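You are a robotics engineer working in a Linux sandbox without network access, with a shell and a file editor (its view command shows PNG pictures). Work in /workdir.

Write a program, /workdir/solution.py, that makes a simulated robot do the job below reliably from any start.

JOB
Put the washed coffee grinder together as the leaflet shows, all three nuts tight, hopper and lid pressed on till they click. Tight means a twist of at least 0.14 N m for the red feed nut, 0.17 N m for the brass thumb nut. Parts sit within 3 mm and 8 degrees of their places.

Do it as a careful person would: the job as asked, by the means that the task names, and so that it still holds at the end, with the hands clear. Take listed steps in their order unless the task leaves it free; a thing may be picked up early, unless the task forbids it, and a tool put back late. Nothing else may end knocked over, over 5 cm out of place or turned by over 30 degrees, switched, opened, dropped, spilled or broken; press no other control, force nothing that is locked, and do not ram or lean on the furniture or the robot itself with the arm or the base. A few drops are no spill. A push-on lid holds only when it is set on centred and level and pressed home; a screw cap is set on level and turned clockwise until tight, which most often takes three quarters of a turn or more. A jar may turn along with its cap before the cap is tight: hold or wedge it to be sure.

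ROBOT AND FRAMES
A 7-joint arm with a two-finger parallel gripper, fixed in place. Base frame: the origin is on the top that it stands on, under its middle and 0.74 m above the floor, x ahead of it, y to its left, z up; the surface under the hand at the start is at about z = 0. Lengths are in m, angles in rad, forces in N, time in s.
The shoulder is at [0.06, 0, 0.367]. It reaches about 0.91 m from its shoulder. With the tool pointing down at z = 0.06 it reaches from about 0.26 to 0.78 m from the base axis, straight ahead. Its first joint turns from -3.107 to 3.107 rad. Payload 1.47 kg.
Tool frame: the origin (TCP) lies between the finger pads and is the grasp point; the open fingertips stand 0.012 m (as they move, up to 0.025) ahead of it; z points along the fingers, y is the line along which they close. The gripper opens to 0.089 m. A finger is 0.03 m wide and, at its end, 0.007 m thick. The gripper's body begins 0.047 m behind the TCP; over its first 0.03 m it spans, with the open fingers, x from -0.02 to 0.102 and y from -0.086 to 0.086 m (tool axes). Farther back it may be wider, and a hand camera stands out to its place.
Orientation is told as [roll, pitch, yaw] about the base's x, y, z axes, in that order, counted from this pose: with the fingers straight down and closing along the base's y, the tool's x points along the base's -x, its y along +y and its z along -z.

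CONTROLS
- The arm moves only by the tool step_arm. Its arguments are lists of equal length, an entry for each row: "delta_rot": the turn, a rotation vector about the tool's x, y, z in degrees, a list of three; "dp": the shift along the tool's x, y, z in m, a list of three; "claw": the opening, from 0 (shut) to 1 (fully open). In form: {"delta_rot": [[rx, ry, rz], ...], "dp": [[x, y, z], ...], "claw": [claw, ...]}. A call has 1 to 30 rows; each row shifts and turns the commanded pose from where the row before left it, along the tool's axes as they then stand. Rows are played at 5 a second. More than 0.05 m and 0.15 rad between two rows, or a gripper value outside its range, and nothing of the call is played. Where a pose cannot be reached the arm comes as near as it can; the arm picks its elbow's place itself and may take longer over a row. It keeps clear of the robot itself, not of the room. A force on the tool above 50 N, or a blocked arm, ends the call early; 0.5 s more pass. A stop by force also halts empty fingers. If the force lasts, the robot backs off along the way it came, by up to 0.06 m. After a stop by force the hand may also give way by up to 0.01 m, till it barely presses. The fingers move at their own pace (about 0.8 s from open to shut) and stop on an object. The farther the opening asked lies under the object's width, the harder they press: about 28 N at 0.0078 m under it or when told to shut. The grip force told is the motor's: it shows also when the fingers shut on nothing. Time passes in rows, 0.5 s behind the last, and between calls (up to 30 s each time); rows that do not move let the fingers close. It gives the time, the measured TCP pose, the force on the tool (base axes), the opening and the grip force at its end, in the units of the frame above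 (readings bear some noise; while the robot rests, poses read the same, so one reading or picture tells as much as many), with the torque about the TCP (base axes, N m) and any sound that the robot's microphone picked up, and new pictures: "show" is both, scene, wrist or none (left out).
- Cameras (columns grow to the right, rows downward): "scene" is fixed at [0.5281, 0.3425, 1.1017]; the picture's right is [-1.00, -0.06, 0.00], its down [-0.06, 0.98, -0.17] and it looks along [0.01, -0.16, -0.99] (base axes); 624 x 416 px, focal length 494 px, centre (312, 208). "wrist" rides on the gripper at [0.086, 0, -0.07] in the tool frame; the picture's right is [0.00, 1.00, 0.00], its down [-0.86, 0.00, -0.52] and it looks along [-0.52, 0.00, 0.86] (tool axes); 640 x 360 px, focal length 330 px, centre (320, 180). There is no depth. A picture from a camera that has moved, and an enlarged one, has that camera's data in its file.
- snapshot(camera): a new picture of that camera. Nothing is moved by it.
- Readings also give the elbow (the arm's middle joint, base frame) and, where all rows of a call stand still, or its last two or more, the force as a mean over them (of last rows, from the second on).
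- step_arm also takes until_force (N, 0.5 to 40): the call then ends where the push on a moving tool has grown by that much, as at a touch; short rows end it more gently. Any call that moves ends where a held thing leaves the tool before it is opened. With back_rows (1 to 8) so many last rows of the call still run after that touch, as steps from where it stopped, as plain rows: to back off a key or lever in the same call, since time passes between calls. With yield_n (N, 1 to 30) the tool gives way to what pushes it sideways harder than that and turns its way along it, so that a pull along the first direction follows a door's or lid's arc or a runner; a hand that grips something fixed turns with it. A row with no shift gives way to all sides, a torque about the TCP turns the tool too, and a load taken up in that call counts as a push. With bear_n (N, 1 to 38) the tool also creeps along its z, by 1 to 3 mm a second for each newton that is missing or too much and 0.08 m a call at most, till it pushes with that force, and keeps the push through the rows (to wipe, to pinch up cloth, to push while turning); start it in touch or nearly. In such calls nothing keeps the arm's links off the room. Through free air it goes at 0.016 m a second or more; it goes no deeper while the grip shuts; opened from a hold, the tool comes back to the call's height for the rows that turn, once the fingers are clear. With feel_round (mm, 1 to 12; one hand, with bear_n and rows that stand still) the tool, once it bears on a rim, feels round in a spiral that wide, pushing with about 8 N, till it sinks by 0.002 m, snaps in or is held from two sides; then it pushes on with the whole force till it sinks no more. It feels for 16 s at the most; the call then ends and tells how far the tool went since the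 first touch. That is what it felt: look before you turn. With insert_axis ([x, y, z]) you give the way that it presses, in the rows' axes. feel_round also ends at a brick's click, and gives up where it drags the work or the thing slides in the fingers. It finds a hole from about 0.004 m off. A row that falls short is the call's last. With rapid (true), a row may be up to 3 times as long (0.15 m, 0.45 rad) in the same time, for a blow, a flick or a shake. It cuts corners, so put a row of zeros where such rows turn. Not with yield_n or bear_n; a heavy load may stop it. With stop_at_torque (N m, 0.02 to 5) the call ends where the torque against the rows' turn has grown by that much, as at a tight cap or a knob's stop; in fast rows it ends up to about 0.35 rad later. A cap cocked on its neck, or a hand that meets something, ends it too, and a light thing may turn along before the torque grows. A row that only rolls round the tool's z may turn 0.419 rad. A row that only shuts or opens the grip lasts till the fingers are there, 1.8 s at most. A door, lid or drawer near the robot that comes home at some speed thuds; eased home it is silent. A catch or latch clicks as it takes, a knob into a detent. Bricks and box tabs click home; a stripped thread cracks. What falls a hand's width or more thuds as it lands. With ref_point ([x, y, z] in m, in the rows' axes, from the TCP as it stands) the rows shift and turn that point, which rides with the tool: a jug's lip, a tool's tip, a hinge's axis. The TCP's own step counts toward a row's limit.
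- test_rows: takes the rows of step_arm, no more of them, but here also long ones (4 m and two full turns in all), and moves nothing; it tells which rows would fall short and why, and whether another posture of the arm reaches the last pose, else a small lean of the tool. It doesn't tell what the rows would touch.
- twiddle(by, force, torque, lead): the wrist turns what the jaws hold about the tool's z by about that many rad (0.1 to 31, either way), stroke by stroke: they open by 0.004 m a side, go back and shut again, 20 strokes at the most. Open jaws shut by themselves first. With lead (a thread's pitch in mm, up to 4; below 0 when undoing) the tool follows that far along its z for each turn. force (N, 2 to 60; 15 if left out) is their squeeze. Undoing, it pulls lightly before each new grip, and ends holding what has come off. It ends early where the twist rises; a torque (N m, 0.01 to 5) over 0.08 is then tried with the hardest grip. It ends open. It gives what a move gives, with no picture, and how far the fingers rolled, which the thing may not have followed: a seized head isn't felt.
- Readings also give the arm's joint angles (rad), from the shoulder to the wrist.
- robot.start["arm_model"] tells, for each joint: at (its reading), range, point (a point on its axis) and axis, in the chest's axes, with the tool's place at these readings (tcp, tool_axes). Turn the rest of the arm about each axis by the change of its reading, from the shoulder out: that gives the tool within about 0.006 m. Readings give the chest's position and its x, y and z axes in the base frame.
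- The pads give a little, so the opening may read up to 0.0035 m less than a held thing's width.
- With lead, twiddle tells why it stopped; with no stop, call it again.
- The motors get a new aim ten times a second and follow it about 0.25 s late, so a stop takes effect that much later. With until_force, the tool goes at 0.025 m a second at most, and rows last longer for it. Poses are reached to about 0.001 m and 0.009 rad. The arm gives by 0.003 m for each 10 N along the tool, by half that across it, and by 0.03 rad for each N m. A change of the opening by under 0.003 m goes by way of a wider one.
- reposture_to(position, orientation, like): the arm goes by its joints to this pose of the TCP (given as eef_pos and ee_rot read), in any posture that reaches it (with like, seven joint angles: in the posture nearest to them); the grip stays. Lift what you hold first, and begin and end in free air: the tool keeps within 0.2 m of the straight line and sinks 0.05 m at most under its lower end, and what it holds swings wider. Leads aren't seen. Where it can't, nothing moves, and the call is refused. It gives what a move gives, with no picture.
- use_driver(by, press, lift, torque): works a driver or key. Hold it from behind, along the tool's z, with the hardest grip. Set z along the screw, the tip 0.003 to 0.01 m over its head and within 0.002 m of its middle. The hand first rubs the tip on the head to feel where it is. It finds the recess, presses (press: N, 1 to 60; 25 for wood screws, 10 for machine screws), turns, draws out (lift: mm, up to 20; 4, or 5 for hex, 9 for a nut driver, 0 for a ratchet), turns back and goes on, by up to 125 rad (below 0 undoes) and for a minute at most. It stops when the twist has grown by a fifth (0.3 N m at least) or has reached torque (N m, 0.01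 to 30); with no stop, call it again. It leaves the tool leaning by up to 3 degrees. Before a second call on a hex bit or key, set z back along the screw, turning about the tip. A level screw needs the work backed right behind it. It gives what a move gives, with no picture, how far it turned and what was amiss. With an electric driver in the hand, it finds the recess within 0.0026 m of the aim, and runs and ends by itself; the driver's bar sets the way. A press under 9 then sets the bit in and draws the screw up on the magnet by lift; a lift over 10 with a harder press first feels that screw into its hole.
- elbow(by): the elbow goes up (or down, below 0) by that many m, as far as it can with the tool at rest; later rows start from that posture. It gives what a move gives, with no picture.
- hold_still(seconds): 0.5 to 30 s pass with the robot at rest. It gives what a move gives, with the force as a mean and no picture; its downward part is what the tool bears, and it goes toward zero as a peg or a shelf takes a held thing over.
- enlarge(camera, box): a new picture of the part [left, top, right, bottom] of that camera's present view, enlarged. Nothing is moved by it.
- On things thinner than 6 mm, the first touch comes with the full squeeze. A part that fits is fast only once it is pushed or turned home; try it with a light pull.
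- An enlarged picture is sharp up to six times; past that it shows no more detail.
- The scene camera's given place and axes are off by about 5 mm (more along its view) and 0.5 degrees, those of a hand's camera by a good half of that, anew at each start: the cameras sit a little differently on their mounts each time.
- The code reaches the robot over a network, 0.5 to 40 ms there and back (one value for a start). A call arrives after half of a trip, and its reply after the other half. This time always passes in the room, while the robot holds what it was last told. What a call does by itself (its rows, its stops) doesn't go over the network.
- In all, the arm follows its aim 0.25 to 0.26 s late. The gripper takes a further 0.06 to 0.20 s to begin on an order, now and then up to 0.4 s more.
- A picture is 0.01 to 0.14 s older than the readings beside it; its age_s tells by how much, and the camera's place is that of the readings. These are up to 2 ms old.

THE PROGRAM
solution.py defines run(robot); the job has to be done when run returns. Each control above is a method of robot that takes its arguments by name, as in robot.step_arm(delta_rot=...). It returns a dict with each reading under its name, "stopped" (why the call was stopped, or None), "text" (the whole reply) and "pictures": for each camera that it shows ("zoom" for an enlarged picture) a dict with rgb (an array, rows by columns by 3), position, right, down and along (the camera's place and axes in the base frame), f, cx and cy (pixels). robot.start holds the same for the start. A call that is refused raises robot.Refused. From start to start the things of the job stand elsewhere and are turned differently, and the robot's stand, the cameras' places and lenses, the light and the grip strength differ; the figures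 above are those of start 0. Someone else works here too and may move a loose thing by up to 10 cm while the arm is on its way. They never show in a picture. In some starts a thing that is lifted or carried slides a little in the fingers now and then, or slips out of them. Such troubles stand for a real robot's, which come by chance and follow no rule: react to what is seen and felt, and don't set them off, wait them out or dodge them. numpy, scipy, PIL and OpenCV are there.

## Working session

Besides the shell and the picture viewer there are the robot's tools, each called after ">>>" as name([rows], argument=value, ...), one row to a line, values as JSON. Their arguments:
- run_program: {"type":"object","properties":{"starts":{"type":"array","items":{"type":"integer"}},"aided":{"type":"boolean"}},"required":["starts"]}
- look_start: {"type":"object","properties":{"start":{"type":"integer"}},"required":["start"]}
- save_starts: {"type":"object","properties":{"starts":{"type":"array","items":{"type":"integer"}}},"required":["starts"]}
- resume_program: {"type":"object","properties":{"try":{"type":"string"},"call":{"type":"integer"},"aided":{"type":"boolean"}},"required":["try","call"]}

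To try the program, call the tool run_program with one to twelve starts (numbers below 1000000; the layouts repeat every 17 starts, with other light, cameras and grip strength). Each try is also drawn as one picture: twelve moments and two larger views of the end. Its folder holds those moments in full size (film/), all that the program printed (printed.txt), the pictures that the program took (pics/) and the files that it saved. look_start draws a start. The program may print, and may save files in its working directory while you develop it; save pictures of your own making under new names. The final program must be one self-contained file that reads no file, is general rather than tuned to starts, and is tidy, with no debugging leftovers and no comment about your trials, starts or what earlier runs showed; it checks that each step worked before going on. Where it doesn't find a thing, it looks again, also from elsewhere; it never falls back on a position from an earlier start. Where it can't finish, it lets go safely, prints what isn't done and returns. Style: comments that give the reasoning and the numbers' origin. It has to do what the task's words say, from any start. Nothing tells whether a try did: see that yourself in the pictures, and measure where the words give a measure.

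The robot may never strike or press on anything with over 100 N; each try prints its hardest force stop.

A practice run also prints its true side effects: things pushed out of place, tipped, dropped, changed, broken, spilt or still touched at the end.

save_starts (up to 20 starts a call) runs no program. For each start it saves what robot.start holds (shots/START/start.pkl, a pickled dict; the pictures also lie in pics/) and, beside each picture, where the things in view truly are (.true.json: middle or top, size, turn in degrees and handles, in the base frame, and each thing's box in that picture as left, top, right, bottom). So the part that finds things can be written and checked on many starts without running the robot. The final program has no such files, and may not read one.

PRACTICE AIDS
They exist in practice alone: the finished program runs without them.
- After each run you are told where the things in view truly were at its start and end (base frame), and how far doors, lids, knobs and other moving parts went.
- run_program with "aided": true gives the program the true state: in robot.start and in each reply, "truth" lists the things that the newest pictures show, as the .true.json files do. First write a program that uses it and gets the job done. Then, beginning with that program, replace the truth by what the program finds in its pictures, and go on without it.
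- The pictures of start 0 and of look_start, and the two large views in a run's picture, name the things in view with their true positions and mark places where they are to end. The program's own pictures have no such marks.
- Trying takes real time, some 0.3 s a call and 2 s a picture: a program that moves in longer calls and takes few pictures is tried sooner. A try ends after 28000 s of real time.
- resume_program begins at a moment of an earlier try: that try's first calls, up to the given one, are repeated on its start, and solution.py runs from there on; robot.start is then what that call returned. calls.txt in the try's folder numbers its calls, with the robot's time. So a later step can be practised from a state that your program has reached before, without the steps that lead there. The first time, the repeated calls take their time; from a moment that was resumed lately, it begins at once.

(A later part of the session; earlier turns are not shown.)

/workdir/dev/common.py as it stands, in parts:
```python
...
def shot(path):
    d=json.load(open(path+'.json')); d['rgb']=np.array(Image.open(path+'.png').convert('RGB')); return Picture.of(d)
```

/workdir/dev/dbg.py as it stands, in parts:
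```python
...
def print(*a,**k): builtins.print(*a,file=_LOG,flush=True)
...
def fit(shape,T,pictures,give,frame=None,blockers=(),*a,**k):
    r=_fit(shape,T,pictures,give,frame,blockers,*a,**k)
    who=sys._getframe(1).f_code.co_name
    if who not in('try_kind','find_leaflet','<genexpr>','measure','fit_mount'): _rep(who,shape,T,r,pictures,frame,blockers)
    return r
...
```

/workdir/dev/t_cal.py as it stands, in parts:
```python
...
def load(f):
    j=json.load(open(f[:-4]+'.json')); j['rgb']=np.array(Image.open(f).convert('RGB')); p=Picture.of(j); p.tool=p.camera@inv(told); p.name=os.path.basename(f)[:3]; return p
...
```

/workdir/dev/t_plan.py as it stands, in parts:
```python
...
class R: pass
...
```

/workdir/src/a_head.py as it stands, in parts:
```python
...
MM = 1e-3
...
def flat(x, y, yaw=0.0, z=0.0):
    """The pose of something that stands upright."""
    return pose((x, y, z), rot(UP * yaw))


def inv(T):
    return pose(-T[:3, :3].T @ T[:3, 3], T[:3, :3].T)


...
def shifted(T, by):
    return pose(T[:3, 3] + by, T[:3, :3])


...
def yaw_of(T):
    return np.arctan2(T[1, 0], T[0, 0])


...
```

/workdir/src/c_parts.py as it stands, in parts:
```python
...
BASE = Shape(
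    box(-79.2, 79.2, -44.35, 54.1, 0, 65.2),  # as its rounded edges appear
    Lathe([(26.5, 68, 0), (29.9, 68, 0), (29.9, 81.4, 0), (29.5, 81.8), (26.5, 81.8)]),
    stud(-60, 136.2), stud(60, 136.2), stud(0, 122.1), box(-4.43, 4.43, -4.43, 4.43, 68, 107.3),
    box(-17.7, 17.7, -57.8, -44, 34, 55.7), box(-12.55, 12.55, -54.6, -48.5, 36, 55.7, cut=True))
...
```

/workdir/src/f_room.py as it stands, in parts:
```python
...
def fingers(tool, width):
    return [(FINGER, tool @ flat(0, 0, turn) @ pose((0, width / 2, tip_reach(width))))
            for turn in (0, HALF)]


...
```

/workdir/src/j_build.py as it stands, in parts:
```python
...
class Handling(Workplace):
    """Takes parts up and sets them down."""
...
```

```bash
cd /workdir; cat src/j_build.py
```

```text
# ----------------------------------------------------------------- taking

HOVER = 0.092  # lifts a part 20 mm over the tallest other one
SPARE, LOOSE = 12 * MM, 6 * MM  # how much wider than a part the fingers take it, and leave it
SQUEEZE = 12 * MM  # asked under its width: the full grip, and a loss shows in the opening
LEANS = np.arange(-7, 12) / 10  # beyond these the hand's casing or its camera meets the table


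def grasp_on(thing, grip, way, lean):
    """The tool pose at which the fingers close on the part, and the part as it
    will then lie in them; None if they cannot hold it that way."""
    shape, T = thing.kind.shape, thing.pose
    closing = T[:3, :3] @ [np.sin(way), -np.cos(way), 0]
    if abs(closing[2]) > 0.55:
        return None
    R = hand((0, 0, 0), np.arctan2(closing[1], closing[0]) + QUARTER, lean)[:3, :3]
    # The fingers' lowest edge goes below the spot where the pads bear.
    spot = apply(T, (0, 0, grip.bears))
    floor = apply(T, shape.points)[:, 2].min()
    below = grip.bears - grip.tips if stands(T) else min(8 * MM, spot[2] - floor - 1.5 * MM)
    # Leaning, that edge is a corner, and the spot lies on the pad's diagonal.
    sine, cosine = abs(np.sin(lean)), np.cos(lean)
    inward = min(15 * MM, below / (sine + cosine)) if lean else 0
    back = (below - inward * sine) / cosine
    on_pad = np.array([np.sign(lean) * (inward - 15 * MM), 0, tip_reach(grip.width) - back])
    grasp = pose(spot - R @ on_pad, R)
    # The pads square the part up as they close.
    square = pose(spot) @ pose(axes=rot(np.cross(closing, R[:, 1]))) @ pose(-spot)
    return grasp, Thing(thing.kind, inv(grasp) @ square @ T, grip)


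def hover_over(grasp):
    """Where the hand comes from: along its fingers, but at most 30 degrees aslant."""
    aside = grasp[:3, 2] * [1, 1, 0]
    slant = min(np.arcsin(norm(aside)), 0.5)
    return shifted(grasp, HOVER * (UP - np.tan(slant) * aside / max(norm(aside), 1e-9)))


def in_the_way(held, grasp):
    """Whether some other bit of the part meets the hand as that comes down."""
    points, grip = apply(held.pose, held.kind.shape.points), held.grip
    body = hand_balls(grip.width)
    body = body[body[:, 3] > 12 * MM]
    for share in (0, 0.1, 0.25):
        x, y, z = (points - share * (inv(grasp) @ hover_over(grasp))[:3, 3]).T
        between = (np.abs(x) < 15.5 * MM) & (z < tip_reach(grip.width))
        # The links close in 45 mm behind the fingertips.
        if (between & ((np.abs(y) > grip.width / 2 + 1.5 * MM) | (z < -0.025))).any():
            return True
    return (np.linalg.norm(points[:, None] - body[:, :3], axis=2) < body[:, 3]).any()


def room_for(grasp, held, blocks):
    """The least gap as the hand comes in, and as it goes out with the part."""
    way = straight(hover_over(grasp), grasp, 0.012)
    gap = clearance(way, hand_balls(held.grip.width + SPARE), blocks)
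    if apart(way[0], grasp) < MM:
        return gap  # straight up, the part comes free of whatever it touches
    return min(gap, clearance(way[:-1], held.balls(), blocks) + 2 * MM)


def landings(held):
    """The leans of the hand at which it can set the part on the table, best
    first, as (the tilt in which the part comes to rest, its topple, lean)."""
    shape = held.kind.shape
    axis = held.pose[:3, 2]
    leans = wrap(np.arctan2(axis[0], -axis[2]) + np.arange(-90, 90) * WHOLE / 180)
    ups = np.c_[np.sin(leans), 0 * leans, -np.cos(leans)]
    lowest = (ups @ apply(held.pose, shape.points).T).min(1)
    height = ups @ apply(held.pose, shape.weight) - lowest
    # Let go, it turns about the closing line till its weight is lowest.
    rest = np.arange(180)
    for _ in range(90):
        beside = (rest[:, None] + [0, -1, 1, -2, 2]) % 180
        rest = beside[np.arange(180), height[beside].argmin(1)]
    tilt = np.arccos(np.clip(ups @ axis, -1, 1))[rest]
    if held.kind.shape in REVERSIBLE:
        tilt = np.minimum(tilt, HALF - tilt)
    balls = hand_balls(held.grip.width + SPARE)
    room = (ups @ balls[:, :3].T - balls[:, 3] - 4 * MM * (balls[:, 3] > 0)).min(1) - lowest
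    # Not within 10 degrees of toppling the other way.
    sure = (rest == np.roll(rest, 5)) & (rest == np.roll(rest, -5))
    return sorted((round(tilt[k], 1), abs(wrap(leans[k] - leans[rest[k]])), leans[k])
                  for k in np.flatnonzero(sure & (room > 0.5 * MM) & (np.abs(leans) < 1.25)))


class Handling(Workplace):
    """Takes parts up and sets them down."""

    def best_placing(self, held, seat):
        """Of the turns that the part may have on its seat, the one that leaves
        the hand the most room, as a pose on the base; None if none does."""
        kind, options = held.kind, []
        balls, blocks = hand_balls(held.grip.width + LOOSE), self.blocks()
        for turn in np.arange(0, WHOLE - 1e-6, kind.period or WHOLE / 24):
            place = seat @ flat(0, 0, turn)
            goal = self.base @ place @ inv(held.pose)
            path = straight(goal, shifted(goal, UP * (kind.entry + 0.025)), 0.015) + [goal]
            gap, twist = clearance(path, balls, blocks), abs(stance(goal)[3])
            if gap > 0.5 * MM and twist < MAX_TWIST:
                options.append((twist * MM - min(gap, 0.008), place, path[-2:]))
        options.sort(key=lambda option: option[0])
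        return next((place for _, place, path in options if self.reaches(path)), None)

    def grasps(self, thing, seat, *gone):
        """Grasps that have room, as (tool pose, part in hand, prospect). First
        come those from which the part can go on its seat (prospect -1), then
        those that can set it down most nearly upright (prospect: its tilt then).
        Things named as gone are left out of the reckoning."""
        kind, blocks, ranked = thing.kind, self.blocks(thing, *gone), {}
        upright = stands(thing.pose)
        for (n, grip), lean in itertools.product(enumerate(kind.grips), LEANS):
            for way in grip.ways:
                found = grasp_on(thing, grip, way, lean)
                if found is None or abs(stance(found[0])[3]) > MAX_TWIST:
                    continue
                if upright:
                    tilt, cost = 0, n + abs(np.sin(way)) * (grip.ways is ASKEW)
                else:
                    tilt, topple, _ = (landings(found[1]) + [(HALF, HALF, 0)])[0]
                    off_level = abs(thing.pose[2, :2] @ [np.sin(way), -np.cos(way)])
                    cost = 4 * topple + 8 * round(off_level, 1)
                cost = round(cost + abs(lean), 1)
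                ranked.setdefault((tilt, cost), []).append(found)
                if upright and n == 0 and abs(lean) < 0.65:
                    ranked.setdefault((-1, cost), []).append(found)
        for (prospect, _), group in sorted(ranked.items()):
            options = []
            for grasp, held in group:
                balls = hand_balls(held.grip.width + SPARE)
                body = balls[balls[:, 3] > 0]
                gap = room_for(grasp, held, blocks)
                if gap > 3 * MM and (apply(grasp, body[:, :3])[:, 2] - body[:, 3]).min() > 4 * MM:
                    options.append((abs(stance(grasp)[3]) * MM - min(gap, 0.015), grasp, held))
            for _, grasp, held in sorted(options, key=lambda option: option[0]):
                way = straight(grasp, hover_over(grasp)) + [shifted(hover_over(grasp), 0.04 * UP)]
                if (self.reaches([grasp] + way) and not in_the_way(held, grasp)
                        and (prospect >= 0 or self.best_placing(held, seat) is not None)):
                    yield grasp, held, prospect

    def best_grasp(self, thing, seat, *gone):
        for grasp, held, prospect in itertools.islice(self.grasps(thing, seat, *gone), 60):
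            if self.can_go(hover_over(grasp), *straight(hover_over(grasp), grasp)):
                return grasp, held, prospect
        return None

    def measure(self, thing):
        """The standing part's pose from a close picture; tells whether it is there."""
        shape, period = thing.kind.shape, thing.kind.period
        pictures = [self.eyes.hand_view(thing.points())]
        give, others = [2 * MM, 2 * MM, 0, 0, 0, 0.15 * (period > 0)], self.standing(thing)
        guesses = [thing.pose]
        if shape is CHUTE:  # from afar it looks much the same turned about
            guesses += [thing.pose @ flat(0, y * MM, HALF) for y in (-7, -2, 3, 8)]
        T = best_fit(shape, guesses, pictures, give, blockers=others, reach=2.5 * MM)[0]
        # A square hole or a lug is too small to be sure of from afar.
        turns = np.arange(0, period, 0.2) if shape in (SWEEPER, CONE, RING_BURR) else [0]
        thing.pose, share = best_fit(shape, [T @ flat(0, 0, turn) for turn in turns], pictures,
                                     give, blockers=others, reach=MM)
        thing.measured = share > SURE
        return thing.measured

    def give_up_on(self, thing, why):
        """Forgets a part's pose, all but where to start looking."""
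        self.loose.remove(thing)
        self.lost[thing.kind] = thing.pose[:3, 3]
        raise Trouble(why)

    def approach(self, thing, seat):
        """Brings the hand over the part and checks it there. Returns the grasp
        as best_grasp does, or None if there is no room for one."""
        kind = thing.kind
        for _ in range(5):
            found = self.best_grasp(thing, seat)
            if found is None:
                return None
            grasp, held, prospect = found
            self.arm.opening = held.grip.width + SPARE
            self.go(hover_over(grasp))
            if not thing.on_table():
                return found  # it has just been examined
            before = thing.pose
            self.take_in(self.eyes.hand_view(), within=(before, 0.16))
            if apart(thing.pose, before) > 0.01:
                continue
            if not self.measure(thing):
                self.give_up_on(thing, "it is no longer where it was")
            # The same grasp again, on the part as it really stands.
            turn = wrap(yaw_of(thing.pose) - yaw_of(before), kind.period) if kind.period else 0
            follows = turn * (held.grip.ways is not ANY_WAY)
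            grasp = pose(thing.pose[:3, 3]) @ flat(0, 0, follows) @ pose(-before[:3, 3]) @ grasp
            held.pose = inv(grasp) @ thing.pose
            if (room_for(grasp, held, self.blocks(thing)) > 2 * MM and abs(follows) < 0.15
                    and (prospect >= 0 or self.best_placing(held, seat) is not None)):
                return grasp, held, prospect
        raise Trouble("it keeps turning up elsewhere")

    def pick(self, thing, grasp, held):
        arm, hover = self.arm, hover_over(grasp)
        arm.move(hover)
        if not arm.move(shifted(grasp, 3 * MM * UP), step=5 * MM, until_force=6):
            arm.move(hover, step=0.02)
            self.give_up_on(thing, "the fingers met something on the way down")
        arm.move(grasp)
        arm.settle(grasp)
        held.pose = shifted(held.pose, (inv(arm.tool) @ grasp)[:3, 3] * [1, 0, 1])
        arm.grip(held.grip.width - SQUEEZE)
        if not self.holds(held):
            arm.grip(held.grip.width + SPARE)
            arm.move(hover, step=0.02)
            self.give_up_on(thing, "the fingers did not close on it")
        self.loose.remove(thing)
        self.held = held
        if thing.on_table():
            # While it still stands there, its height is known: a picture does the rest.
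            T, share = self.fit_in_hand(self.see_in_hand(), [np.eye(4)], 0.7 * MM, 0.1 * MM, 0.005)
            held.pose = T if share > SURE else held.pose
        arm.move(hover, step=0.02)
        self.feel_grip()

    def holds(self, held):
        # The pads give by up to 3.5 mm.
        return -5 * MM < self.arm.width - held.grip.width < 3 * MM

    def feel_grip(self):
        if not self.holds(self.held):
            raise Slipped("the fingers no longer hold it")

    def see_in_hand(self):
        picture = self.eyes.hand_view(apply(self.arm.tool, self.held.points()))
        self.feel_grip()
        return picture

    def fit_in_hand(self, picture, slides, level, down, swing):
        """The held part's pose in the tool, and the share of its edges found.
        The slides to start from and the gives are about the middle of the pads:
        level along them, straight down, and turning between them."""
        held, tool = self.held, picture.tool
        pads = tool @ pose((0, 0, tip_reach(held.grip.width) - 7 * MM), rot([0, -stance(tool)[5], 0]))
        guesses = [pads @ S @ inv(pads) @ tool @ held.pose for S in slides]
        give = [level, 0.3 * MM, down, 0.005, swing, 0.05 * (held.kind.period > 0)]
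        T, _ = best_fit(held.kind.shape, guesses, [picture], give, frame=pads)
        T, share, _ = fit(held.kind.shape, T, [picture], give, pads, reach=MM)
        return inv(tool) @ T, share

    def look_in_hand(self):
        """Measures how the part lies in the fingers; tells whether that worked."""
        picture = self.see_in_hand()
        T, share = self.fit_in_hand(picture, [np.eye(4)], 0.5 * MM, 0.2 * MM, 0.005)
        if share < 0.65 or not close(T, self.held.pose, 0.6 * MM, 0.03):
            # It has slid or swung. The camera looks 31 degrees aslant and can hardly
            # tell a slide down from one along the pads, but down is the likelier.
            slides = [pose((x * MM, 0, z * MM), rot([0, swing, 0])) for x, z, swing in
                      itertools.product((0, -3, 3), (2, 0, 4.5, 7), (0, -0.15, 0.15))]
            slid, more = self.fit_in_hand(picture, slides, MM, 2.5 * MM, 0.05)
            if more > share - 0.02:
                T, share = slid, more
        if share > 0.5:
            self.held.pose = T
        return share > 0.5

    def release(self, by):
        self.arm.grip(self.held.grip.width + by)
        thing, self.held = self.held, None
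        return thing

    def landing_poses(self):
        """Tool poses that set the held part on a free spot, best first, each
        with the part as it then rests, if it does not topple."""
        held, blocks, ground = self.held, self.blocks(), self.ground()
        shape, balls = held.kind.shape, hand_balls(held.grip.width + SPARE)
        room = np.min([b.distance(ground + UP * min(0.066, b.frame[2, 3])) for b in blocks], 0)
        room -= shape.radius
        # Best is a roomy spot close by, at a radius where the hand can lean any way.
        radius = np.hypot(*(ground - SHOULDER)[:, :2].T)
        cost = (0.15 * np.linalg.norm(ground - self.arm.tool[:3, 3], axis=1)
                - np.minimum(room, 0.07) + np.maximum(np.abs(radius - 0.46) - 0.16, 0))
        spots = []
        for k in np.argsort(cost):
            if room[k] > 0.015 and all(norm(ground[k] - other) > 0.05 for other in spots):
                spots.append(ground[k])
        options = landings(held)
        for _, topple, lean in options[:1] + options[2::3]:
            for spot, twist in itertools.product(spots[:20], (0, 0.8, -0.8, 1.5, -1.5, 2.2, -2.2)):
                T = hand((0, 0, 0), stance(pose(spot, HAND_DOWN))[0] + twist, lean) @ held.pose
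                T = set_on(shape, shifted(T, spot - apply(T, shape.weight)), 0)
                goal = T @ inv(held.pose)
                way = [shifted(goal, z * UP) for z in np.linspace(0, HOVER, 4)]
                if clearance(way, balls, blocks) > 8 * MM and self.reaches(way):
                    yield goal, Thing(held.kind, T) if topple < 0.05 else None

    def set_down(self, seat):
        """Sets the held part down as nearly upright as the hand can, and so that
        the next grasp gets further with it."""
        arm = self.arm
        self.look_in_hand()
        for n, (goal, thing) in enumerate(itertools.islice(self.landing_poses(), 80)):
            if thing is not None and n < 40:
                prospect = next(self.grasps(thing, seat), (0, 0, HALF))[2]
                if prospect > tilt_of(thing.pose) - 0.3:
                    continue
            if self.can_go(shifted(goal, HOVER * UP), goal):
                break
        else:
            raise Trouble("there is no free spot to set it on")
        self.go(shifted(goal, HOVER * UP))
        self.feel_grip()
        self.put_down(goal[2, 3], steady=thing is not None)

    def put_down(self, z, steady):
        """Lowers the hand till the part touches, at about that height, and lets go."""
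        arm = self.arm
        arm.lower(z - 4 * MM, force=4, step=4 * MM)
        T = arm.tool @ self.held.pose
        kind = self.release(SPARE).kind
        steady = steady and stands(T) and abs(T[2, 3]) < 5 * MM
        self.loose.append(Thing(kind, flat(*T[:2, 3], yaw_of(T)) if steady else T, doubt=not steady))
        arm.move(shifted(arm.aim, HOVER * UP), step=0.02)

    def make_room(self, thing, seat):
        """Moves aside the neighbour that keeps the hand from the part."""
        for other in sorted(self.loose, key=lambda t: apart(t.pose, thing.pose))[1:4]:
            if self.best_grasp(thing, seat, other) is not None:
                found = self.approach(other, other.kind.seats[0])
                if found is not None:
                    self.pick(other, *found[:2])
                    return self.set_down(other.kind.seats[0])
        raise Trouble("the hand cannot get at it")

    def fetch(self, kind, seat):
        """Ends with a part of that kind in a grip that will do for fitting it."""
        for _ in range(8):
            # Of two, the one nearer the base is best taken while the grinder is lower.
            thing = min((t for t in self.loose if t.kind is kind), default=None,
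                        key=lambda t: apart(t.pose, self.base)) or self.look_for(kind)
            if thing.doubt:
                self.loose.remove(thing)
                self.lost[kind] = thing.pose[:3, 3]
                self.examine(kind, thing.pose)
                continue
            found = self.approach(thing, seat)
            if found is None:
                self.make_room(thing, seat)
                continue
            grasp, held, prospect = found
            self.pick(thing, grasp, held)
            if prospect < 0:
                return
            self.set_down(seat)
        raise Trouble("no grip on it will do for fitting it")
```

```bash
cd /workdir; cat src/k_fit.py dev/dbg.py dev/lg.sh dev/common.py dev/build.sh
```

```text
# ---------------------------------------------------------------- fitting

PITCH = 1.25  # mm; the threads are M8
THREAD = 7.5 * MM  # how high over its seat a nut rests on its thread's start
TIGHT = 0.22  # N m: the 0.14 and 0.17 asked for, and the wrist's noise of 0.02 on top
SEATED = 2 * MM  # the job allows 3 mm, and a picture tells a height to about 1 mm
ATTEMPTS = 10
# Radii and angles of a spiral with 0.6 mm between its steps and between its
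# turns, which is less than the holes' play, out to 2.6 mm.
SPIRAL = [(0.6 * MM * np.sqrt(k / np.pi), 2 * np.sqrt(k * np.pi)) for k in range(1, 60)]
GIVE = 0.15 * MM  # by which the arm yields sideways to each newton


class Assembly(Handling):
    """Fits the parts one by one."""

    def goal_for(self, place, over=0.0):
        """The tool pose that has the held part that high over its place."""
        return shifted(self.base @ place @ inv(self.held.pose), UP * over)

    def placing(self, seat):
        place = self.best_placing(self.held, seat)
        if place is None:
            raise Trouble("it cannot go on from this grip")
        return place

    def bring(self, seat):
        """Brings the held part just over its stud, shaft or socket. Returns its place."""
        kind, arm = self.held.kind, self.arm
        over = max(kind.entry + 0.025, BASE.height + 0.015 - seat[2, 3])
        place = self.placing(seat)
        self.go(self.goal_for(place, over))
        if not self.base_stayed():
            self.measure_base()
            place = self.placing(seat)
            self.go(self.goal_for(place, over))
        arm.move(self.goal_for(place, kind.entry + 0.025), step=0.02)
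        before = self.held.pose
        if not self.look_in_hand():
            raise Trouble("it does not lie in the fingers as it did")
        if not close(before, self.held.pose, 2 * MM, 0.04):
            place = self.placing(seat)
            self.go(self.goal_for(place, kind.entry + 0.025))
        arm.move(self.goal_for(place, kind.entry + 2 * MM), step=0.01)
        arm.settle(self.goal_for(place, kind.entry + 2 * MM))
        return place

    def feel_for_hole(self):
        """Rubs the held part round in a spiral till it sinks; tells whether it did.
        The spiral gives way to side pushes of over 3 N, as 5 N shift the base."""
        arm, part = self.arm, self.arm.tool @ self.held.pose
        middle = pose(part[:3, 3] + (arm.aim - arm.tool)[:3, 3] - 2 * MM * UP)  # 2 mm: some 5 N
        grip = inv(middle) @ shifted(arm.aim, -2 * MM * UP)
        arm.play([middle @ grip] * 3)
        level = arm.tool[2, 3]
        for radius, angle in SPIRAL:
            # A part that is not round also rocks, by as much at 70 mm from its axis.
            rock = radius / 0.07 * np.sin(1.7 * angle) * (self.held.kind.period > 0)
            arm.play([middle @ flat(radius * np.cos(angle), radius * np.sin(angle), rock) @ grip] * 3)
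            push, twist = arm.force * [1, 1, 0], arm.torque[2]
            if arm.tool[2, 3] < level - 0.7 * MM:
                arm.move(shifted(arm.aim, GIVE * push))
                return True
            middle = shifted(middle, 1.5 * GIVE * push * max(1 - 3 / max(norm(push), 1e-6), 0))
            middle = middle @ flat(0, 0, 0.05 * (twist - np.clip(twist, -0.15, 0.15)))
        arm.move(at_height(middle @ grip, level))
        return False

    def slide_on(self, place):
        """Lowers the held part with a light push, to its place, its thread or its
        catch. The studs have a shoulder to stick on, besides their ends. Tells
        whether it went on freely."""
        arm, shape = self.arm, self.held.kind.shape
        goal = self.goal_for(place, THREAD * (shape in THREADED))[2, 3]
        for attempt in range(8):
            arm.lower(goal - 4 * MM, force=6)
            self.feel_grip()
            short = arm.tool[2, 3] - goal
            if short < (4 * MM if shape in CLICKING else 1.5 * MM):
                return attempt == 0
            if not self.feel_for_hole():
                break
        # Up to 7 mm may be a slide in the fingers; the picture afterwards tells.
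        if short > 7 * MM:
            raise Trouble("it sticks %.0f mm short of its place" % (short / MM))
        return False

    def press_home(self):
        """Presses the hopper's rim or the lid's knob with the fingertips, harder
        and harder till it clicks. Let go, the part is free to snap down."""
        arm, part = self.arm, self.fitted[-1]
        opening = 46 * MM * (part.kind.shape is HOPPER)  # the tips are 7 mm thick
        top = part.kind.shape.height + tip_reach(opening)
        touch = hand(apply(self.base @ part.pose, (0, 0, top)), stance(self.base)[0])
        over = shifted(touch, 0.025 * UP)
        arm.grip(opening)
        self.go(over)
        arm.settle(over)
        for force in (5, 10, 15, 20, 28, 36):
            if "snap" not in arm.heard:
                arm.lower(touch[2, 3] - 0.015, force, step=MM)
        arm.move(over, step=0.01)
        if "snap" not in arm.heard:
            raise Trouble("it does not click")

    def see_on_seat(self, kind, place):
        """The pose of the part on its stud, shaft or socket, at whatever height;
        None if it is not there."""
        shape, goal = kind.shape, self.base @ place
        give = [0.5 * MM, 0.5 * MM, 1.5 * MM, 0.01, 0.01, 0.05 * (kind.period > 0)]
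        pictures = [self.eyes.hand_view(apply(goal, shape.points))]
        guesses = [shifted(goal, UP * z * MM) for z in (0, 4, 8)]
        T, share = best_fit(shape, guesses, pictures, give, blockers=self.grinder())
        if share < 0.65:
            middle = apply(goal, shape.weight) + UP * kind.entry / 2
            pictures = self.close_ups(middle, max(shape.radius, (kind.entry + shape.height) / 2))
            guesses = [shifted(goal, UP * z) for z in np.arange(0, kind.entry, 3 * MM)]
            T, share = best_fit(shape, guesses, pictures, give, blockers=self.grinder())
        return T if share > SURE else None

    def confirm(self, kind, place):
        """Notes the part as fitted if it is seen on its seat, its thread or its catch."""
        allowed = SEATED + THREAD * (kind.shape in THREADED) + 3 * MM * (kind.shape in CLICKING)
        T = self.see_on_seat(kind, place)
        if T is None:
            self.lost[kind] = (self.base @ place)[:3, 3]
            raise Trouble("it is not to be seen on its seat")
        if T[2, 3] - place[2, 3] > allowed:
            self.loose.append(Thing(kind, T))
            raise Trouble("it sits %.0f mm too high" % ((T - place)[2, 3] / MM))
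        self.fitted.append(Thing(kind, at_height(place, T[2, 3])))

    def rise_over(self, kind, place):
        """Straight up, till the fingertips are clear of the part and the studs."""
        top = max(place[2, 3] + kind.shape.height + THREAD, BASE.height * (kind.shape is SLEEVE))
        self.arm.move(at_height(self.arm.aim, top + 0.042), step=0.02)

    def put_on(self, kind, seat):
        self.fetch(kind, seat)
        self.arm.heard = ""
        place = self.bring(seat)
        freely = self.slide_on(place)
        self.release(LOOSE)
        self.rise_over(kind, place)
        self.confirm(kind, place)
        if not freely:
            self.measure_base()

    def recover(self, kind, seat):
        """After a trouble: gets the hand clear and empty, and finds what fell."""
        arm, held = self.arm, self.held
        if held is None:
            return
        where = arm.tool @ held.pose
        arm.grip(held.grip.width - SQUEEZE)  # a stop may have halted the fingers
        if arm.width > arm.opening + 3 * MM:
            if apart(where, self.base) < 0.1:
                arm.move(at_height(arm.aim, max(arm.aim[2, 3], 0.2)), step=5 * MM, until_force=15)
            return self.set_down(held.kind.seats[0])
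        self.held, self.lost[held.kind] = None, where[:3, 3]
        if held.kind is kind and apart(where, self.base @ seat) < 0.03:
            self.confirm(kind, seat)  # it may have fallen into place
        else:
            self.look_for(held.kind)

    def screw_down(self, nut):
        """One go at a nut that sits on its thread. Tells whether the twist rose."""
        arm, grip, seat = self.arm, nut.kind.grips[0], nut.kind.seats[0]
        over_foot = grip.tips + tip_reach(grip.width)
        goal = hand(apply(self.base @ nut.pose, (0, 0, over_foot)), stance(self.base)[0])
        arm.opening = grip.width + SPARE
        self.go(shifted(goal, 0.025 * UP))
        arm.settle(shifted(goal, 0.025 * UP))
        if arm.lower(goal[2, 3], step=4 * MM):
            raise Trouble("the fingers met something on the way down")
        arm.settle(goal)
        joint = arm.joints[6]
        # The hand follows the thread whether the nut does or not, so it ends
        # before the fingertips reach what the nut sits on.
        while (left := arm.tool[2, 3] - (seat[2, 3] + over_foot - 3 * MM)) > 0.3 * MM:
            arm.special("twiddle", by=min(WHOLE * left / MM / PITCH, 30), torque=TIGHT, lead=PITCH)
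            if arm.stopped or arm.reply["fingers rolled"] < 1:
                break
        tight = "torque asked for" in arm.stopped
        arm.opening = arm.width
        self.rise_over(nut.kind, nut.pose)
        arm.unwind(joint)
        return tight

    def tighten(self):
        """Screws the last fitted nut down till it is tight on its seat."""
        for _ in range(4):
            nut = self.fitted[-1]
            seat = at_height(nut.pose, nut.kind.seats[0][2, 3])
            tight = self.screw_down(nut)
            self.fitted.pop()
            self.confirm(nut.kind, seat)
            if tight and self.fitted[-1].pose[2, 3] - seat[2, 3] < SEATED:
                return
        raise Trouble("it does not get tight on its seat")

    def fit_part(self, kind, seat):
        count = len(self.fitted)
        for attempt in range(ATTEMPTS):
            try:
                if attempt:
                    self.recover(kind, seat)
                if len(self.fitted) == count:
                    self.put_on(kind, seat)
                if kind.shape in THREADED:
                    self.tighten()
                if kind.shape in CLICKING and "snap" not in self.arm.heard:
                    self.press_home()
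                return
            except Trouble as trouble:
                print("%s: %s" % (kind.name, trouble))
        raise Trouble("the %s would not go on" % kind.name)

    def leave(self):
        """Lets go of anything held and takes the hand well clear."""
        try:
            if self.held:
                self.recover(self.held.kind, self.held.kind.seats[0])
        finally:
            if self.held:
                self.put_down(0, steady=False)  # on whatever is under it
            self.go(from_stance([stance(self.arm.aim)[0], 0.31, HIGH, 0, 0, 0]))


def run(robot):
    job = Assembly(robot)
    steps = [(kind, seat) for kind in STEPS for seat in kind.seats]
    try:
        job.unfold()
        job.survey()
        job.calibrate()
        while steps:
            job.fit_part(*steps[0])
            print("fitted: %s" % steps.pop(0)[0].name)
    except Trouble as trouble:
        print("stopped: %s" % trouble)
    try:
        job.leave()
    except Trouble as trouble:
        print("while leaving: %s" % trouble)
    if steps:
        print("not done: %s" % ", ".join(kind.name for kind, _ in steps))
    else:
        print("the grinder is assembled")

# ---- dev only
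import pickle,time,os,sys,builtins
_LOG=open('log.txt','w'); _T0=time.time()
def print(*a,**k): builtins.print(*a,file=_LOG,flush=True)
np.set_printoptions(precision=2,suppress=True,linewidth=200,legacy="1.25")
_fit=fit; _best=best_fit; _N=[0]; _Q=[0]
def P6(T): return '%s r%s'%(T[:3,3]*1e3,np.degrees(rotvec(T)))
def overlay(pic,shape,T,bl,name):
    im=cv2.resize(pic.rgb,None,fx=1.5,fy=1.5,interpolation=cv2.INTER_CUBIC); im=(255*(im/255.)**0.75).astype('u1')
    _,uv,_=pic.trace(T,unblocked_edges(shape,T,pic.eye,[*bl,*pic.in_front]))
    for u in (uv+.5)*1.5-.5: cv2.circle(im,(int(u[0]*16),int(u[1]*16)),12,(0,255,0),-1,cv2.LINE_AA,4)
    cv2.imwrite(name,im[...,::-1],[1,88])
def _rep(who,shape,T,r,pictures,frame,blockers):
    _N[0]+=1; d=inv(frame if frame is not None else pose(T[:3,3])); D=d@r[0]@inv(T)@inv(d)
    print('   fit%d %s share %.2f delta %s'%(_N[0],who,r[1],P6(D)), 'tilt %.0f'%np.degrees(tilt_of(r[0])) if who=='examine' else '')
    for k,p in enumerate(pictures[-2:] if who in('examine','see_on_seat') else pictures[-1:]): overlay(p,shape,r[0],blockers,'fit%03d%s.jpg'%(_N[0],'b'*k))
def fit(shape,T,pictures,give,frame=None,blockers=(),*a,**k):
    r=_fit(shape,T,pictures,give,frame,blockers,*a,**k)
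    who=sys._getframe(1).f_code.co_name
    if who not in('try_kind','find_leaflet','<genexpr>','measure','fit_mount'): _rep(who,shape,T,r,pictures,frame,blockers)
    return r
def best_fit(shape,guesses,pictures,give,**o):
    r=_best(shape,guesses,pictures,give,**o)
    if pictures and sys._getframe(1).f_code.co_name!='fit_in_hand': _rep(sys._getframe(1).f_code.co_name,shape,guesses[0],r,pictures,o.get('frame'),o.get('blockers',()))
    return r
def st(a,tag=''):
    print('  ',tag,'t%.0f'%a.reply['time_s'],'wall %.0f'%(time.time()-_T0),'#%d'%NCALL[0],'p',a.tool[:3,3]*1e3,'err',(a.tool-a.aim)[:3,3]*1e3,'w %.1f'%(a.width*1e3),'F',np.array(a.reply['force']),'tw %.1f lean %.1f q7 %.1f'%(stance(a.tool)[3],stance(a.tool)[5],a.joints[6]))
_note=Arm.note
KNOWN={'time_s','eef_pos','ee_rot','force','wrist_torque','width','gripper_force','joint angles','elbow','chest position','chest axes','stopped','text','pictures','truth','arm_model'}
NCALL=[0]
def note(self,r):
    x={k:v for k,v in r.items() if k not in KNOWN and 'mean' not in k and 'joints allow' not in k and 'stopped in' not in k}
    if (r.get('stopped') and 'as much as was asked' not in r['stopped']) or x: print('     > t%.1f'%r['time_s'],'z %.1f'%(r['eef_pos'][2]*1e3),'w %.1f'%(r['width']*1e3),(r.get('stopped') or '').replace('the force on the tool changed by as much as was asked; the commanded pose now lies on the row\'s line, as far along as the tool got','touch'),x or '')
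    return _note(self,r)
Arm.note=note
class Counted:
    def __init__(s,r): s._r=r
    def __getattr__(s,n):
        v=getattr(s._r,n)
        if n in('start','Refused'): return v
        def f(**k): NCALL[0]+=1; return v(**k)
        return f
def _wrap(cls,name,after):
    f=getattr(cls,name)
    def g(self,*a,**k):
        r=f(self,*a,**k); after(self,r,*a); return r
    setattr(cls,name,g)
def _part(j,tag):
    a=j.arm; print('   %s t%.0f'%(tag,a.reply['time_s']),P6(inv(j.base)@a.tool@j.held.pose),'F',np.array(a.reply['force']))
_wrap(Workplace,'survey',lambda j,r:(st(j.arm,'survey'),print('   base',P6(j.base),'parts',len(j.loose))))
_wrap(Workplace,'calibrate',lambda j,r:(st(j.arm,'calibrated'),print('   base',P6(j.base),'mount',P6(inv(j.eyes.told)@j.eyes.mount),j.eyes.scene_error*1e3)))
_lih=Handling.look_in_hand
def _l(self):
    b=self.held.pose; r=_lih(self); print('   in hand',r,'moved',P6(pose((self.held.pose-b)[:3,3],(self.held.pose@inv(b))[:3,:3]))); return r
Handling.look_in_hand=_l
_wrap(Handling,'pick',lambda j,r,*a:st(j.arm,'picked '+a[0].kind.name))
_wrap(Handling,'set_down',lambda j,r,*a:st(j.arm,'set down tilt %.0f'%np.degrees(tilt_of(j.loose[-1].pose))))
_wrap(Assembly,'bring',lambda j,r,*a:_part(j,'over'))
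_wrap(Assembly,'put_on',lambda j,r,*a:st(j.arm,'put on'))
_wrap(Assembly,'tighten',lambda j,r,*a:st(j.arm,'tight'))
_init=Workplace.__init__; JOB=[]
def _i(self,robot): _init(self,Counted(robot)); JOB.append(self)
Workplace.__init__=_i
_wrap(Arm,'lower',lambda a,r,*k:JOB[0].held and JOB[0].base is not None and apart(a.tool,JOB[0].base)<.12 and _part(JOB[0],'lowered'))
_rec=Assembly.recover
def _r(self,*a): st(self.arm,'recover'); return _rec(self,*a)
Assembly.recover=_r
_wrap(Assembly,'press_home',lambda j,r,*a:st(j.arm,'pressed'))
_wrap(Workplace,'measure_base',lambda j,r,*a:print('   base now',P6(j.base)))
_wrap(Arm,'swing_elbow',lambda a,r,s:print('   swung to %.2f: %.2f room %.0f'%(s,a.joints[2],1e3*JOB[0].arm_room([a.joints])),'err',(a.tool-_AIM[0])[:3,3]*1e3))
_se=Arm.swing_elbow; _AIM=[0]
def _s(a,s): _AIM[0]=a.aim; return _se(a,s)
Arm.swing_elbow=_s
_wrap(Workplace,'calibrate',lambda j,r:print('   wall',[(round(np.degrees(yaw_of(b.frame)),1),round(b.distance(np.zeros((1,3)))[0],3)) for b in j.walls()],'leaflet %.2f'%j.leaflet_score,P6(j.leaflet)))
_ffh=Assembly.feel_for_hole
def _f(self):
    a=self.arm; tr=[]; pl=a.play
    def play(*k,**o):
        r=pl(*k,**o); T=inv(self.base)@a.tool@self.held.pose; tr.append('(%.1f,%.1f,%.1f|%.0f,%.0f,%.0f|%.2f)'%(*T[:3,3]*1e3,*(self.base[:3,:3].T@a.force),a.torque[2])); return r
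    a.play=play
    try: r=_ffh(self)
    finally: del a.play
    print('   spiral',r,len(tr),' '.join(tr)); return r
Assembly.feel_for_hole=_f
_MIN=[1.0]; _n2=Arm.note
def note2(self,r):
    _n2(self,r)
    if JOB and JOB[0].leaflet is not None and len(JOB[0].table):
        room=JOB[0].arm_room([self.joints])
        if room<min(_MIN[0]-.003,.03): _MIN[0]=room; print('   ARM ROOM %.0f'%(room*1e3),'#%d'%NCALL[0],self.joints)
Arm.note=note2
_ma=Eyes.mask_arm
def _m(self,p):
    _ma(self,p); im=p.rgb.copy(); im[p.hidden>0,1]//=2; cv2.imwrite('mask%03d.jpg'%NCALL[0],cv2.resize(im,None,fx=.4,fy=.4,interpolation=cv2.INTER_AREA)[...,::-1])
Eyes.mask_arm=_m
#!/bin/bash
# condensed log
grep -v "fit_mount\|hardest press\|stops so far\|^   fit[0-9]\|^   lowered\|^   over\|^   put on\|^fitted\|^   picked\|^   tight\|fingers rolled" $1/log.txt | awk '/in hand True/{split($0,a,/[][]/); n=split(a[2],v," "); m=0; for(i=1;i<=n;i++){x=v[i]<0?-v[i]:v[i]; if(x>m)m=x}; if(m<0.8)next} {print}' | cut -c1-${2:-170}
import sys,pickle,json,glob,time,os
for f in ('a_head','b_shapes','c_parts','d_arm','e_sight','g_scan'): exec(open(f'/workdir/src/{f}.py').read())
from PIL import Image
np.set_printoptions(precision=3,suppress=True,linewidth=200,legacy="1.25")
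def mosaic(s):
    L=pickle.load(open(f'/workdir/runs/008_start{s}/log.pkl','rb'))
    whole=pickle.load(open(f'/workdir/shots/{s}/start.pkl','rb'))['pictures']['scene']
    m=[p['rgb'].astype('f4') for p in L['mosaic']]
    for k in range(9):
        j,i=divmod(k,3); ref=cv2.resize(whole['rgb'],(1872,1248))[416*j:416*j+416,624*i:624*i+624]
        m[k]=m[k]*np.median((ref+1.)/(m[k]+1))
    rgb=np.clip(np.vstack([np.hstack(m[i:i+3]) for i in (0,3,6)]),0,255).astype('u1')
    P=Picture.of(whole); return Picture(rgb,P.camera,P.f*3,(P.centre+.5)*3-.5),[Picture.of(w[2]) for w in L['wrist']]
def truth(s):
    T=json.load(open(f'/workdir/shots/{s}/pics/000_scene.true.json'))['things']
    ex={1:[('grounds chute',.209,.013,16),('brass thumb nut',.3,.02,147),('leaflet',.392,-.691,134)],7:[('spacer sleeve',.235,.06,4)],10:[('leaflet',.352,-.614,138)],11:[('leaflet',.455,-.656,136)],13:[('leaflet',.469,-.637,141)]}
    return [(t['name'],t['centre'][0],t['centre'][1],t['yaw']) for t in T]+ex.get(s,[])
def tile(ims,cols,out='/tmp/a.png',size=None):
    H=max(i.shape[0] for i in ims);W=max(i.shape[1] for i in ims)
    ims=[np.pad(i,((0,H-i.shape[0]),(0,W-i.shape[1]),(0,0))) for i in ims]
    while len(ims)%cols: ims.append(ims[0]*0)
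    im=np.vstack([np.hstack(ims[i:i+cols]) for i in range(0,len(ims),cols)])
    if size: k=size/im.shape[1]; im=cv2.resize(im,None,fx=k,fy=k,interpolation=cv2.INTER_AREA)
    Image.fromarray(im).save(out)
def draw(pic,things,scale=1,gamma=0.75):
    im=cv2.resize(pic.rgb,None,fx=scale,fy=scale,interpolation=cv2.INTER_CUBIC); im=(255*(im/255.)**gamma).astype('u1')
    for shape,T,*bl in things:
        _,uv,_=pic.trace(T,unblocked_edges(shape,T,pic.eye,bl[0] if bl else []))
        for u in (uv+.5)*scale-.5: cv2.circle(im,(int(u[0]*16),int(u[1]*16)),12,(0,255,0),-1,cv2.LINE_AA,4)
    return im
STARTS=(1,2,3,4,7,8,10,11,12,13,14,16)
def shot(path):
    d=json.load(open(path+'.json')); d['rgb']=np.array(Image.open(path+'.png').convert('RGB')); return Picture.of(d)
#!/bin/bash
# usage: build.sh extra_files...   -> solution.py
cd /workdir; cat "$@" > solution.py; python3 -m py_compile solution.py && wc -l solution.py
```

```bash
cd /workdir; cat /tmp/t.py; ls runs/023_start29/pics | head -60; cat runs/023_start29/log.txt | head -30; cat dev/t_cal.py; grep -h "mount" runs/0{1,2}*/log.txt | grep base | cut -c1-200
```

```text
exec(open('/workdir/dev/t_plan.py').read().replace("__name__=='__main__'","False"))
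st=pickle.load(open('shots/0/start.pkl','rb')); r=R(); r.start=st; j=Handling(r)
P=shot('runs/023_start29/pics/016_wrist')
print(j.eyes.told)
pics=[shot('runs/023_start29/pics/%03d_zoom'%k) for k in (20,25,30,35,39,44,49)]
j.base=flat(.375,-.121,np.radians(-48))@flat(0,.0015)
T,sh,_=fit(BASE,j.base,[P],[.005,.005,0,0,0,.05],reach=.005); print(T[:3,3],sh); j.base=T
ims=[draw(P,[(BASE,T)])]; use=[]
for k,p in enumerate(pics):
    p.tool=p.camera@inv(j.eyes.told); p.camera=p.tool@j.eyes.mount; p.in_front=fingers(p.tool,.089); use.append(p)
    sh=j.fit_mount(use,5*MM if k<3 else 2.5*MM); D=inv(j.eyes.told)@j.eyes.mount; print(k,round(sh,2),j.base[:3,3]*1e3,D[:3,3]*1e3,np.degrees(rotvec(D)))
print(j.fit_mount(use,1.5*MM))
tile(ims+[draw(p,[(BASE,j.base,p.in_front)]) for p in use],3,size=1800)
000_scene.json
000_scene.png
000_wrist.json
000_wrist.png
003_scene.json
003_scene.png
004_zoom.json
004_zoom.png
005_zoom.json
005_zoom.png
006_zoom.json
006_zoom.png
007_zoom.json
007_zoom.png
008_zoom.json
008_zoom.png
009_zoom.json
009_zoom.png
010_zoom.json
010_zoom.png
011_zoom.json
011_zoom.png
016_wrist.json
016_wrist.png
020_zoom.json
020_zoom.png
025_zoom.json
025_zoom.png
030_zoom.json
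030_zoom.png
035_zoom.json
035_zoom.png
039_zoom.json
039_zoom.png
044_zoom.json
044_zoom.png
049_zoom.json
049_zoom.png
   survey t4 wall 29 #11 p [ 333.3 -145.1  369.7] err [0. 0. 0.] w 88.9 F [-0.2  0.8  0. ] tw -0.0 lean 0.0 q7 0.0
   base [ 381.88 -132.13   -0.  ] r[ -0.    -0.   -48.37] parts 14
   fit1 fit_base share 0.88 delta [-0.07  0.07 -0.  ] r[-0.   -0.    0.01] 
   fit2 fit_base share 0.48 delta [-2.99  3.1  -0.  ] r[-0.    0.    0.84] 
   swung to 0.25: 0.22 room 193 err [-0.03 -0.26  0.24]
stopped: the views of the base do not agree
not done: grounds chute, grounds sweeper, cone burr, red feed nut, spacer sleeve, spacer sleeve, burr carrier, ring burr, throat plate, brass thumb nut, brass thumb nut, orange scale ring, bean hopper, grinder lid
exec(open('/workdir/dev/common.py').read()); exec(open('/workdir/src/f_room.py').read())
s=int(sys.argv[1]); D=f'runs/015_start{s}/pics/'
st=pickle.load(open(f'shots/{s}/start.pkl','rb'))
tool0=pose(st['eef_pos'],Rotation.from_euler('xyz',st['ee_rot']).as_matrix()@ZERO_TURN); told=inv(tool0)@Picture.of(st['pictures']['wrist']).camera
def load(f):
    j=json.load(open(f[:-4]+'.json')); j['rgb']=np.array(Image.open(f).convert('RGB')); p=Picture.of(j); p.tool=p.camera@inv(told); p.name=os.path.basename(f)[:3]; return p
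pics=[load(f) for f in sorted(glob.glob(D+'*_zoom.png'))]; pics=[p for p in pics if p.eye[2]<.7]
base0={12:flat(.3764,-.1196,np.radians(-47.78)),4:flat(.33744,-.09284,np.radians(103.8))}[s]
cal=[p for p in pics[:6] if int(p.name)<45]
P6=lambda T:'%s r%s'%(T[:3,3]*1e3,np.degrees(rotvec(T)))
m0={12:nudge(np.r_[1.36e-3,-1.09e-3,0,np.radians([.14,-.14,.41])]),4:nudge(np.r_[.55e-3,-4.56e-3,3.22e-3,np.radians([-.29,.03,.02])])}[s]
for gz in (0,0.003):
    mount=told@m0; base=base0
    for reach in (3,1.5,1):
        for p in pics: p.camera=p.tool@mount
        base,share,ch=fit(BASE,base,cal,[3*MM,3*MM,gz,0,0,.03],reach=reach*MM,camera_give=[3*MM,3*MM,7*MM,.006,.006,.006]); mount=mount@ch
    for p in pics: p.camera=p.tool@mount
    print('gz',gz,'share %.2f'%share,P6(base),'mount',P6(inv(told)@mount))
    for p in cal:
        T,sh,_=fit(BASE,base,[p],[3*MM,3*MM,3*MM,0,0,.03],reach=1.5*MM); print('  ',p.name,'%.2f'%sh,P6(inv(base)@T),stance(p.tool)[3:])
    if gz==0: tile([draw(p,[(BASE,base)],1) for p in cal],2); keep=base,mount
base,mount=keep
for p in pics[len(cal):]:
    p.camera=p.tool@mount
    if apart(p.tool,base)<.075 and p.tool[2,3]<.26:
        T,sh,_=fit(BASE,base,[p],[1*MM,1*MM,0,0,0,0],reach=1.5*MM); print('  ',p.name,'%.2f'%sh,P6(inv(base)@T),'z %.0f'%(p.tool[2,3]*1e3),stance(p.tool)[3:4])
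base [369.72  75.55  -0.06] r[ 0.    0.   90.39] mount [ 0.83 -2.86  2.8 ] r[-0.43 -0.    0.27] [5.11 4.43 0.  ]
base [369.67  75.58  -0.26] r[ 0.    0.   90.25] mount [ 1.06 -3.11  3.04] r[-0.48 -0.05  0.39] [5.16 4.4  0.  ]
base [337.45 -92.85  -0.33] r[ -0.     0.   103.75] mount [ 0.76 -4.71  3.45] r[-0.32 -0.03  0.09] [1.62 9.7  0.  ]
base [369.69  75.61   0.13] r[ 0.    0.   90.21] mount [ 1.42 -2.84  2.72] r[-0.43 -0.14  0.44] [5.13 4.38 0.  ]
base [ 376.38 -119.53    0.26] r[  0.    -0.   -47.61] mount [ 0.95 -1.62  0.76] r[ 0.07 -0.01  0.24] [-9.26 -4.93  0.  ]
base [337.33 -92.73   0.41] r[ -0.     0.   103.64] mount [ 0.73 -4.22  2.75] r[-0.27 -0.03  0.16] [1.73 9.58 0.  ]
base [ 376.42 -119.58    0.92] r[ -0.    -0.   -47.78] mount [ 1.36 -1.09  0.05] r[ 0.14 -0.14  0.41] [-9.3  -4.91  0.  ]
base [337.44 -92.84  -0.05] r[ -0.    0.  103.8] mount [ 0.55 -4.56  3.22] r[-0.29  0.03  0.02] [1.63 9.69 0.  ]
   base [ 376.34 -119.66    0.  ] r[  0.    -0.   -47.19] mount [ 0.89 -1.38  1.33] r[ 0.2   0.01 -0.12] [-9.23 -4.82 -0.  ]
   base [369.66  75.53   0.  ] r[ 0.    0.   90.58] mount [ 0.73 -2.96  2.9 ] r[-0.46  0.03  0.05] [ 5.15  4.45 -0.  ]
   base [ 376.48 -119.57    0.  ] r[  0.   -0.  -47.5] mount [ 1.32 -1.34  1.32] r[ 0.18 -0.15  0.07] [-9.36 -4.92 -0.  ]
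   base [ 402.47 -267.36    0.  ] r[ -0.     0.   137.49] mount [-2.44 -1.39  3.83] r[-0.42  0.08 -0.12] [ 2.99  3.57 -0.  ]
   base [ 398.04 -184.43    0.  ] r[ -0.    0.  103.1] mount [ 0.6  -1.34 -5.88] r[-0.1  -0.07  0.11] [ 0.26  1.92 -0.  ]
   base [369.65  75.52  -0.  ] r[ 0.    0.   90.47] mount [ 0.82 -2.85  2.79] r[-0.43  0.02  0.19] [5.18 4.46 0.  ]
   base [ 145.5  -395.85   -0.  ] r[-0.    0.   88.27] mount [ 0.38 -0.97 -6.29] r[-0.06  0.15 -0.44] [-1.16  9.05  0.  ]
   base [ 397.87 -184.37    0.  ] r[  0.     0.   103.32] mount [ 0.17  1.26 -0.28] r[ 0.04  0.33 -0.15] [ 6.91 12.5  -0.  ]
```

```bash
cd /workdir; cat dev/t_plan.py; cat > dev/t_mount.py <<'E'
exec(open('/workdir/dev/t_plan.py').read().replace("__name__=='__main__'","False"))
st=pickle.load(open('shots/0/start.pkl','rb')); r=R(); r.start=st; j=Handling(r)
P=shot('runs/023_start29/pics/016_wrist')
print(j.eyes.told)
pics=[shot('runs/023_start29/pics/%03d_zoom'%k) for k in (20,25,30,35,39,44,49)]
j.base=flat(.375,-.121,np.radians(-48))@flat(0,.0015)
T,sh,_=fit(BASE,j.base,[P],[.005,.005,0,0,0,.05],reach=.005); print(T[:3,3],sh); j.base=T
for k,p in enumerate(pics):
    p.tool=p.camera@inv(j.eyes.told); p.in_front=fingers(p.tool,.089)
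    t=time.time()
    res=[fit(BASE,shifted(j.base,np.array([x,y,0])*MM),[p],[.005,.005,0,0,0,.03],reach=4*MM)[:2] for x in range(-16,17,4) for y in range(-16,17,4)]
    res.sort(key=lambda r:-r[1]); print(k,time.time()-t,res[0][0][:3,3]*1e3,np.degrees(yaw_of(res[0][0])),[round(r[1],2) for r in res[:14]])
E
OMP_NUM_THREADS=1 python3 dev/t_mount.py
```

```text
import sys; exec(open('/workdir/dev/common.py').read())
for f in ('f_room','h_eyes','i_job','j_build'): exec(open(f'/workdir/src/{f}.py').read())
class R: pass
def world(s):
    r=R(); r.start=pickle.load(open(f'/workdir/shots/{s}/start.pkl','rb')); j=Handling(r)
    tr=truth(s)
    for t in json.load(open(f'/workdir/shots/{s}/pics/000_wrist.true.json'))['things']:
        if not any(n==t['name'] and np.hypot(x-t['centre'][0],y-t['centre'][1])<.03 for n,x,y,_ in tr): tr.append((t['name'],t['centre'][0],t['centre'][1],t['yaw']))
    for n,x,y,yaw in tr:
        T=flat(x,y,np.radians(yaw))
        if n=='leaflet': j.leaflet=T
        elif n=='grinder base': j.base=T@flat(0,.0015)
        else: j.loose.append(Thing([k for k in STEPS if k.name==n][0],T))
    P=mosaic(s)[0] if s in STARTS else Picture.of(r.start['pictures']['scene'])
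    V=TopView(P); j.note_table(V); j.V=V
    if j.leaflet is None: j.leaflet=V.find_leaflet()[1] if s!=12 else flat(.319,-.532,2.304)
    return j
if __name__=='__main__':
  for s in map(int,sys.argv[1:]):
    j=world(s); out=[]; t0=time.time(); n=len(j.loose)
    for kind in STEPS:
        for seat in kind.seats:
            ts=[t for t in j.loose if t.kind is kind]
            if ts:
                t=ts[0]; rr=stance(t.pose@pose(axes=HAND_DOWN))[1]
                r=next(j.grasps(t,seat),None)
                if r is None: out.append('FAIL '+kind.name+'(r%.2f)'%rr)
                elif r[2]>=0 or stance(r[0])[5]**2>1e-4: out.append('%s%s(r%.2f lean %.1f tw %.1f)'%('RELAY '*(r[2]>=0),kind.name.split()[-1],rr,stance(r[0])[5],stance(r[0])[3]))
                j.loose.remove(t)
            j.fitted.append(Thing(kind,seat))
    print(s,[(round(np.degrees(yaw_of(b.frame)),1),round(b.distance(np.zeros((1,3)))[0],3)) for b in j.walls()],'%.0fs'%(time.time()-t0),', '.join(out),flush=True)
[[-0.    -0.856 -0.518  0.086]
 [ 1.    -0.    -0.001 -0.   ]
 [ 0.001 -0.518  0.856 -0.071]
 [ 0.     0.     0.     1.   ]]
[ 0.374 -0.122  0.   ] 0.8934517203107658
0 5.160132884979248 [ 373.753 -121.381   -0.   ] -47.46942829032958 [0.91, 0.91, 0.91, 0.91, 0.9, 0.61, 0.59, 0.5, 0.48, 0.48, 0.42, 0.4, 0.38, 0.37]
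1 4.875385999679565 [ 379.48  -119.845   -0.   ] -47.653892284803504 [0.92, 0.91, 0.91, 0.91, 0.9, 0.55, 0.51, 0.5, 0.48, 0.45, 0.45, 0.44, 0.44, 0.43]
2 5.651201486587524 [ 375.379 -115.128   -0.   ] -47.646490708526755 [0.82, 0.82, 0.81, 0.52, 0.48, 0.46, 0.43, 0.41, 0.41, 0.41, 0.4, 0.39, 0.39, 0.38]
3 5.32395076751709 [ 376.407 -115.486   -0.   ] -48.05667142048626 [0.92, 0.89, 0.89, 0.88, 0.58, 0.57, 0.56, 0.53, 0.53, 0.5, 0.48, 0.47, 0.46, 0.46]
4 5.989361047744751 [ 372.097 -118.445   -0.   ] -47.2317804199676 [0.94, 0.94, 0.94, 0.67, 0.63, 0.59, 0.56, 0.53, 0.51, 0.5, 0.49, 0.47, 0.45, 0.44]
5 6.001508712768555 [ 375.367 -122.699   -0.   ] -47.40544023350902 [0.94, 0.93, 0.93, 0.58, 0.58, 0.58, 0.55, 0.49, 0.49, 0.48, 0.44, 0.41, 0.39, 0.37]
6 6.7031707763671875 [ 379.499 -119.216   -0.   ] -47.24592673902654 [0.98, 0.98, 0.97, 0.75, 0.71, 0.62, 0.56, 0.55, 0.53, 0.53, 0.53, 0.5, 0.47, 0.45]
```

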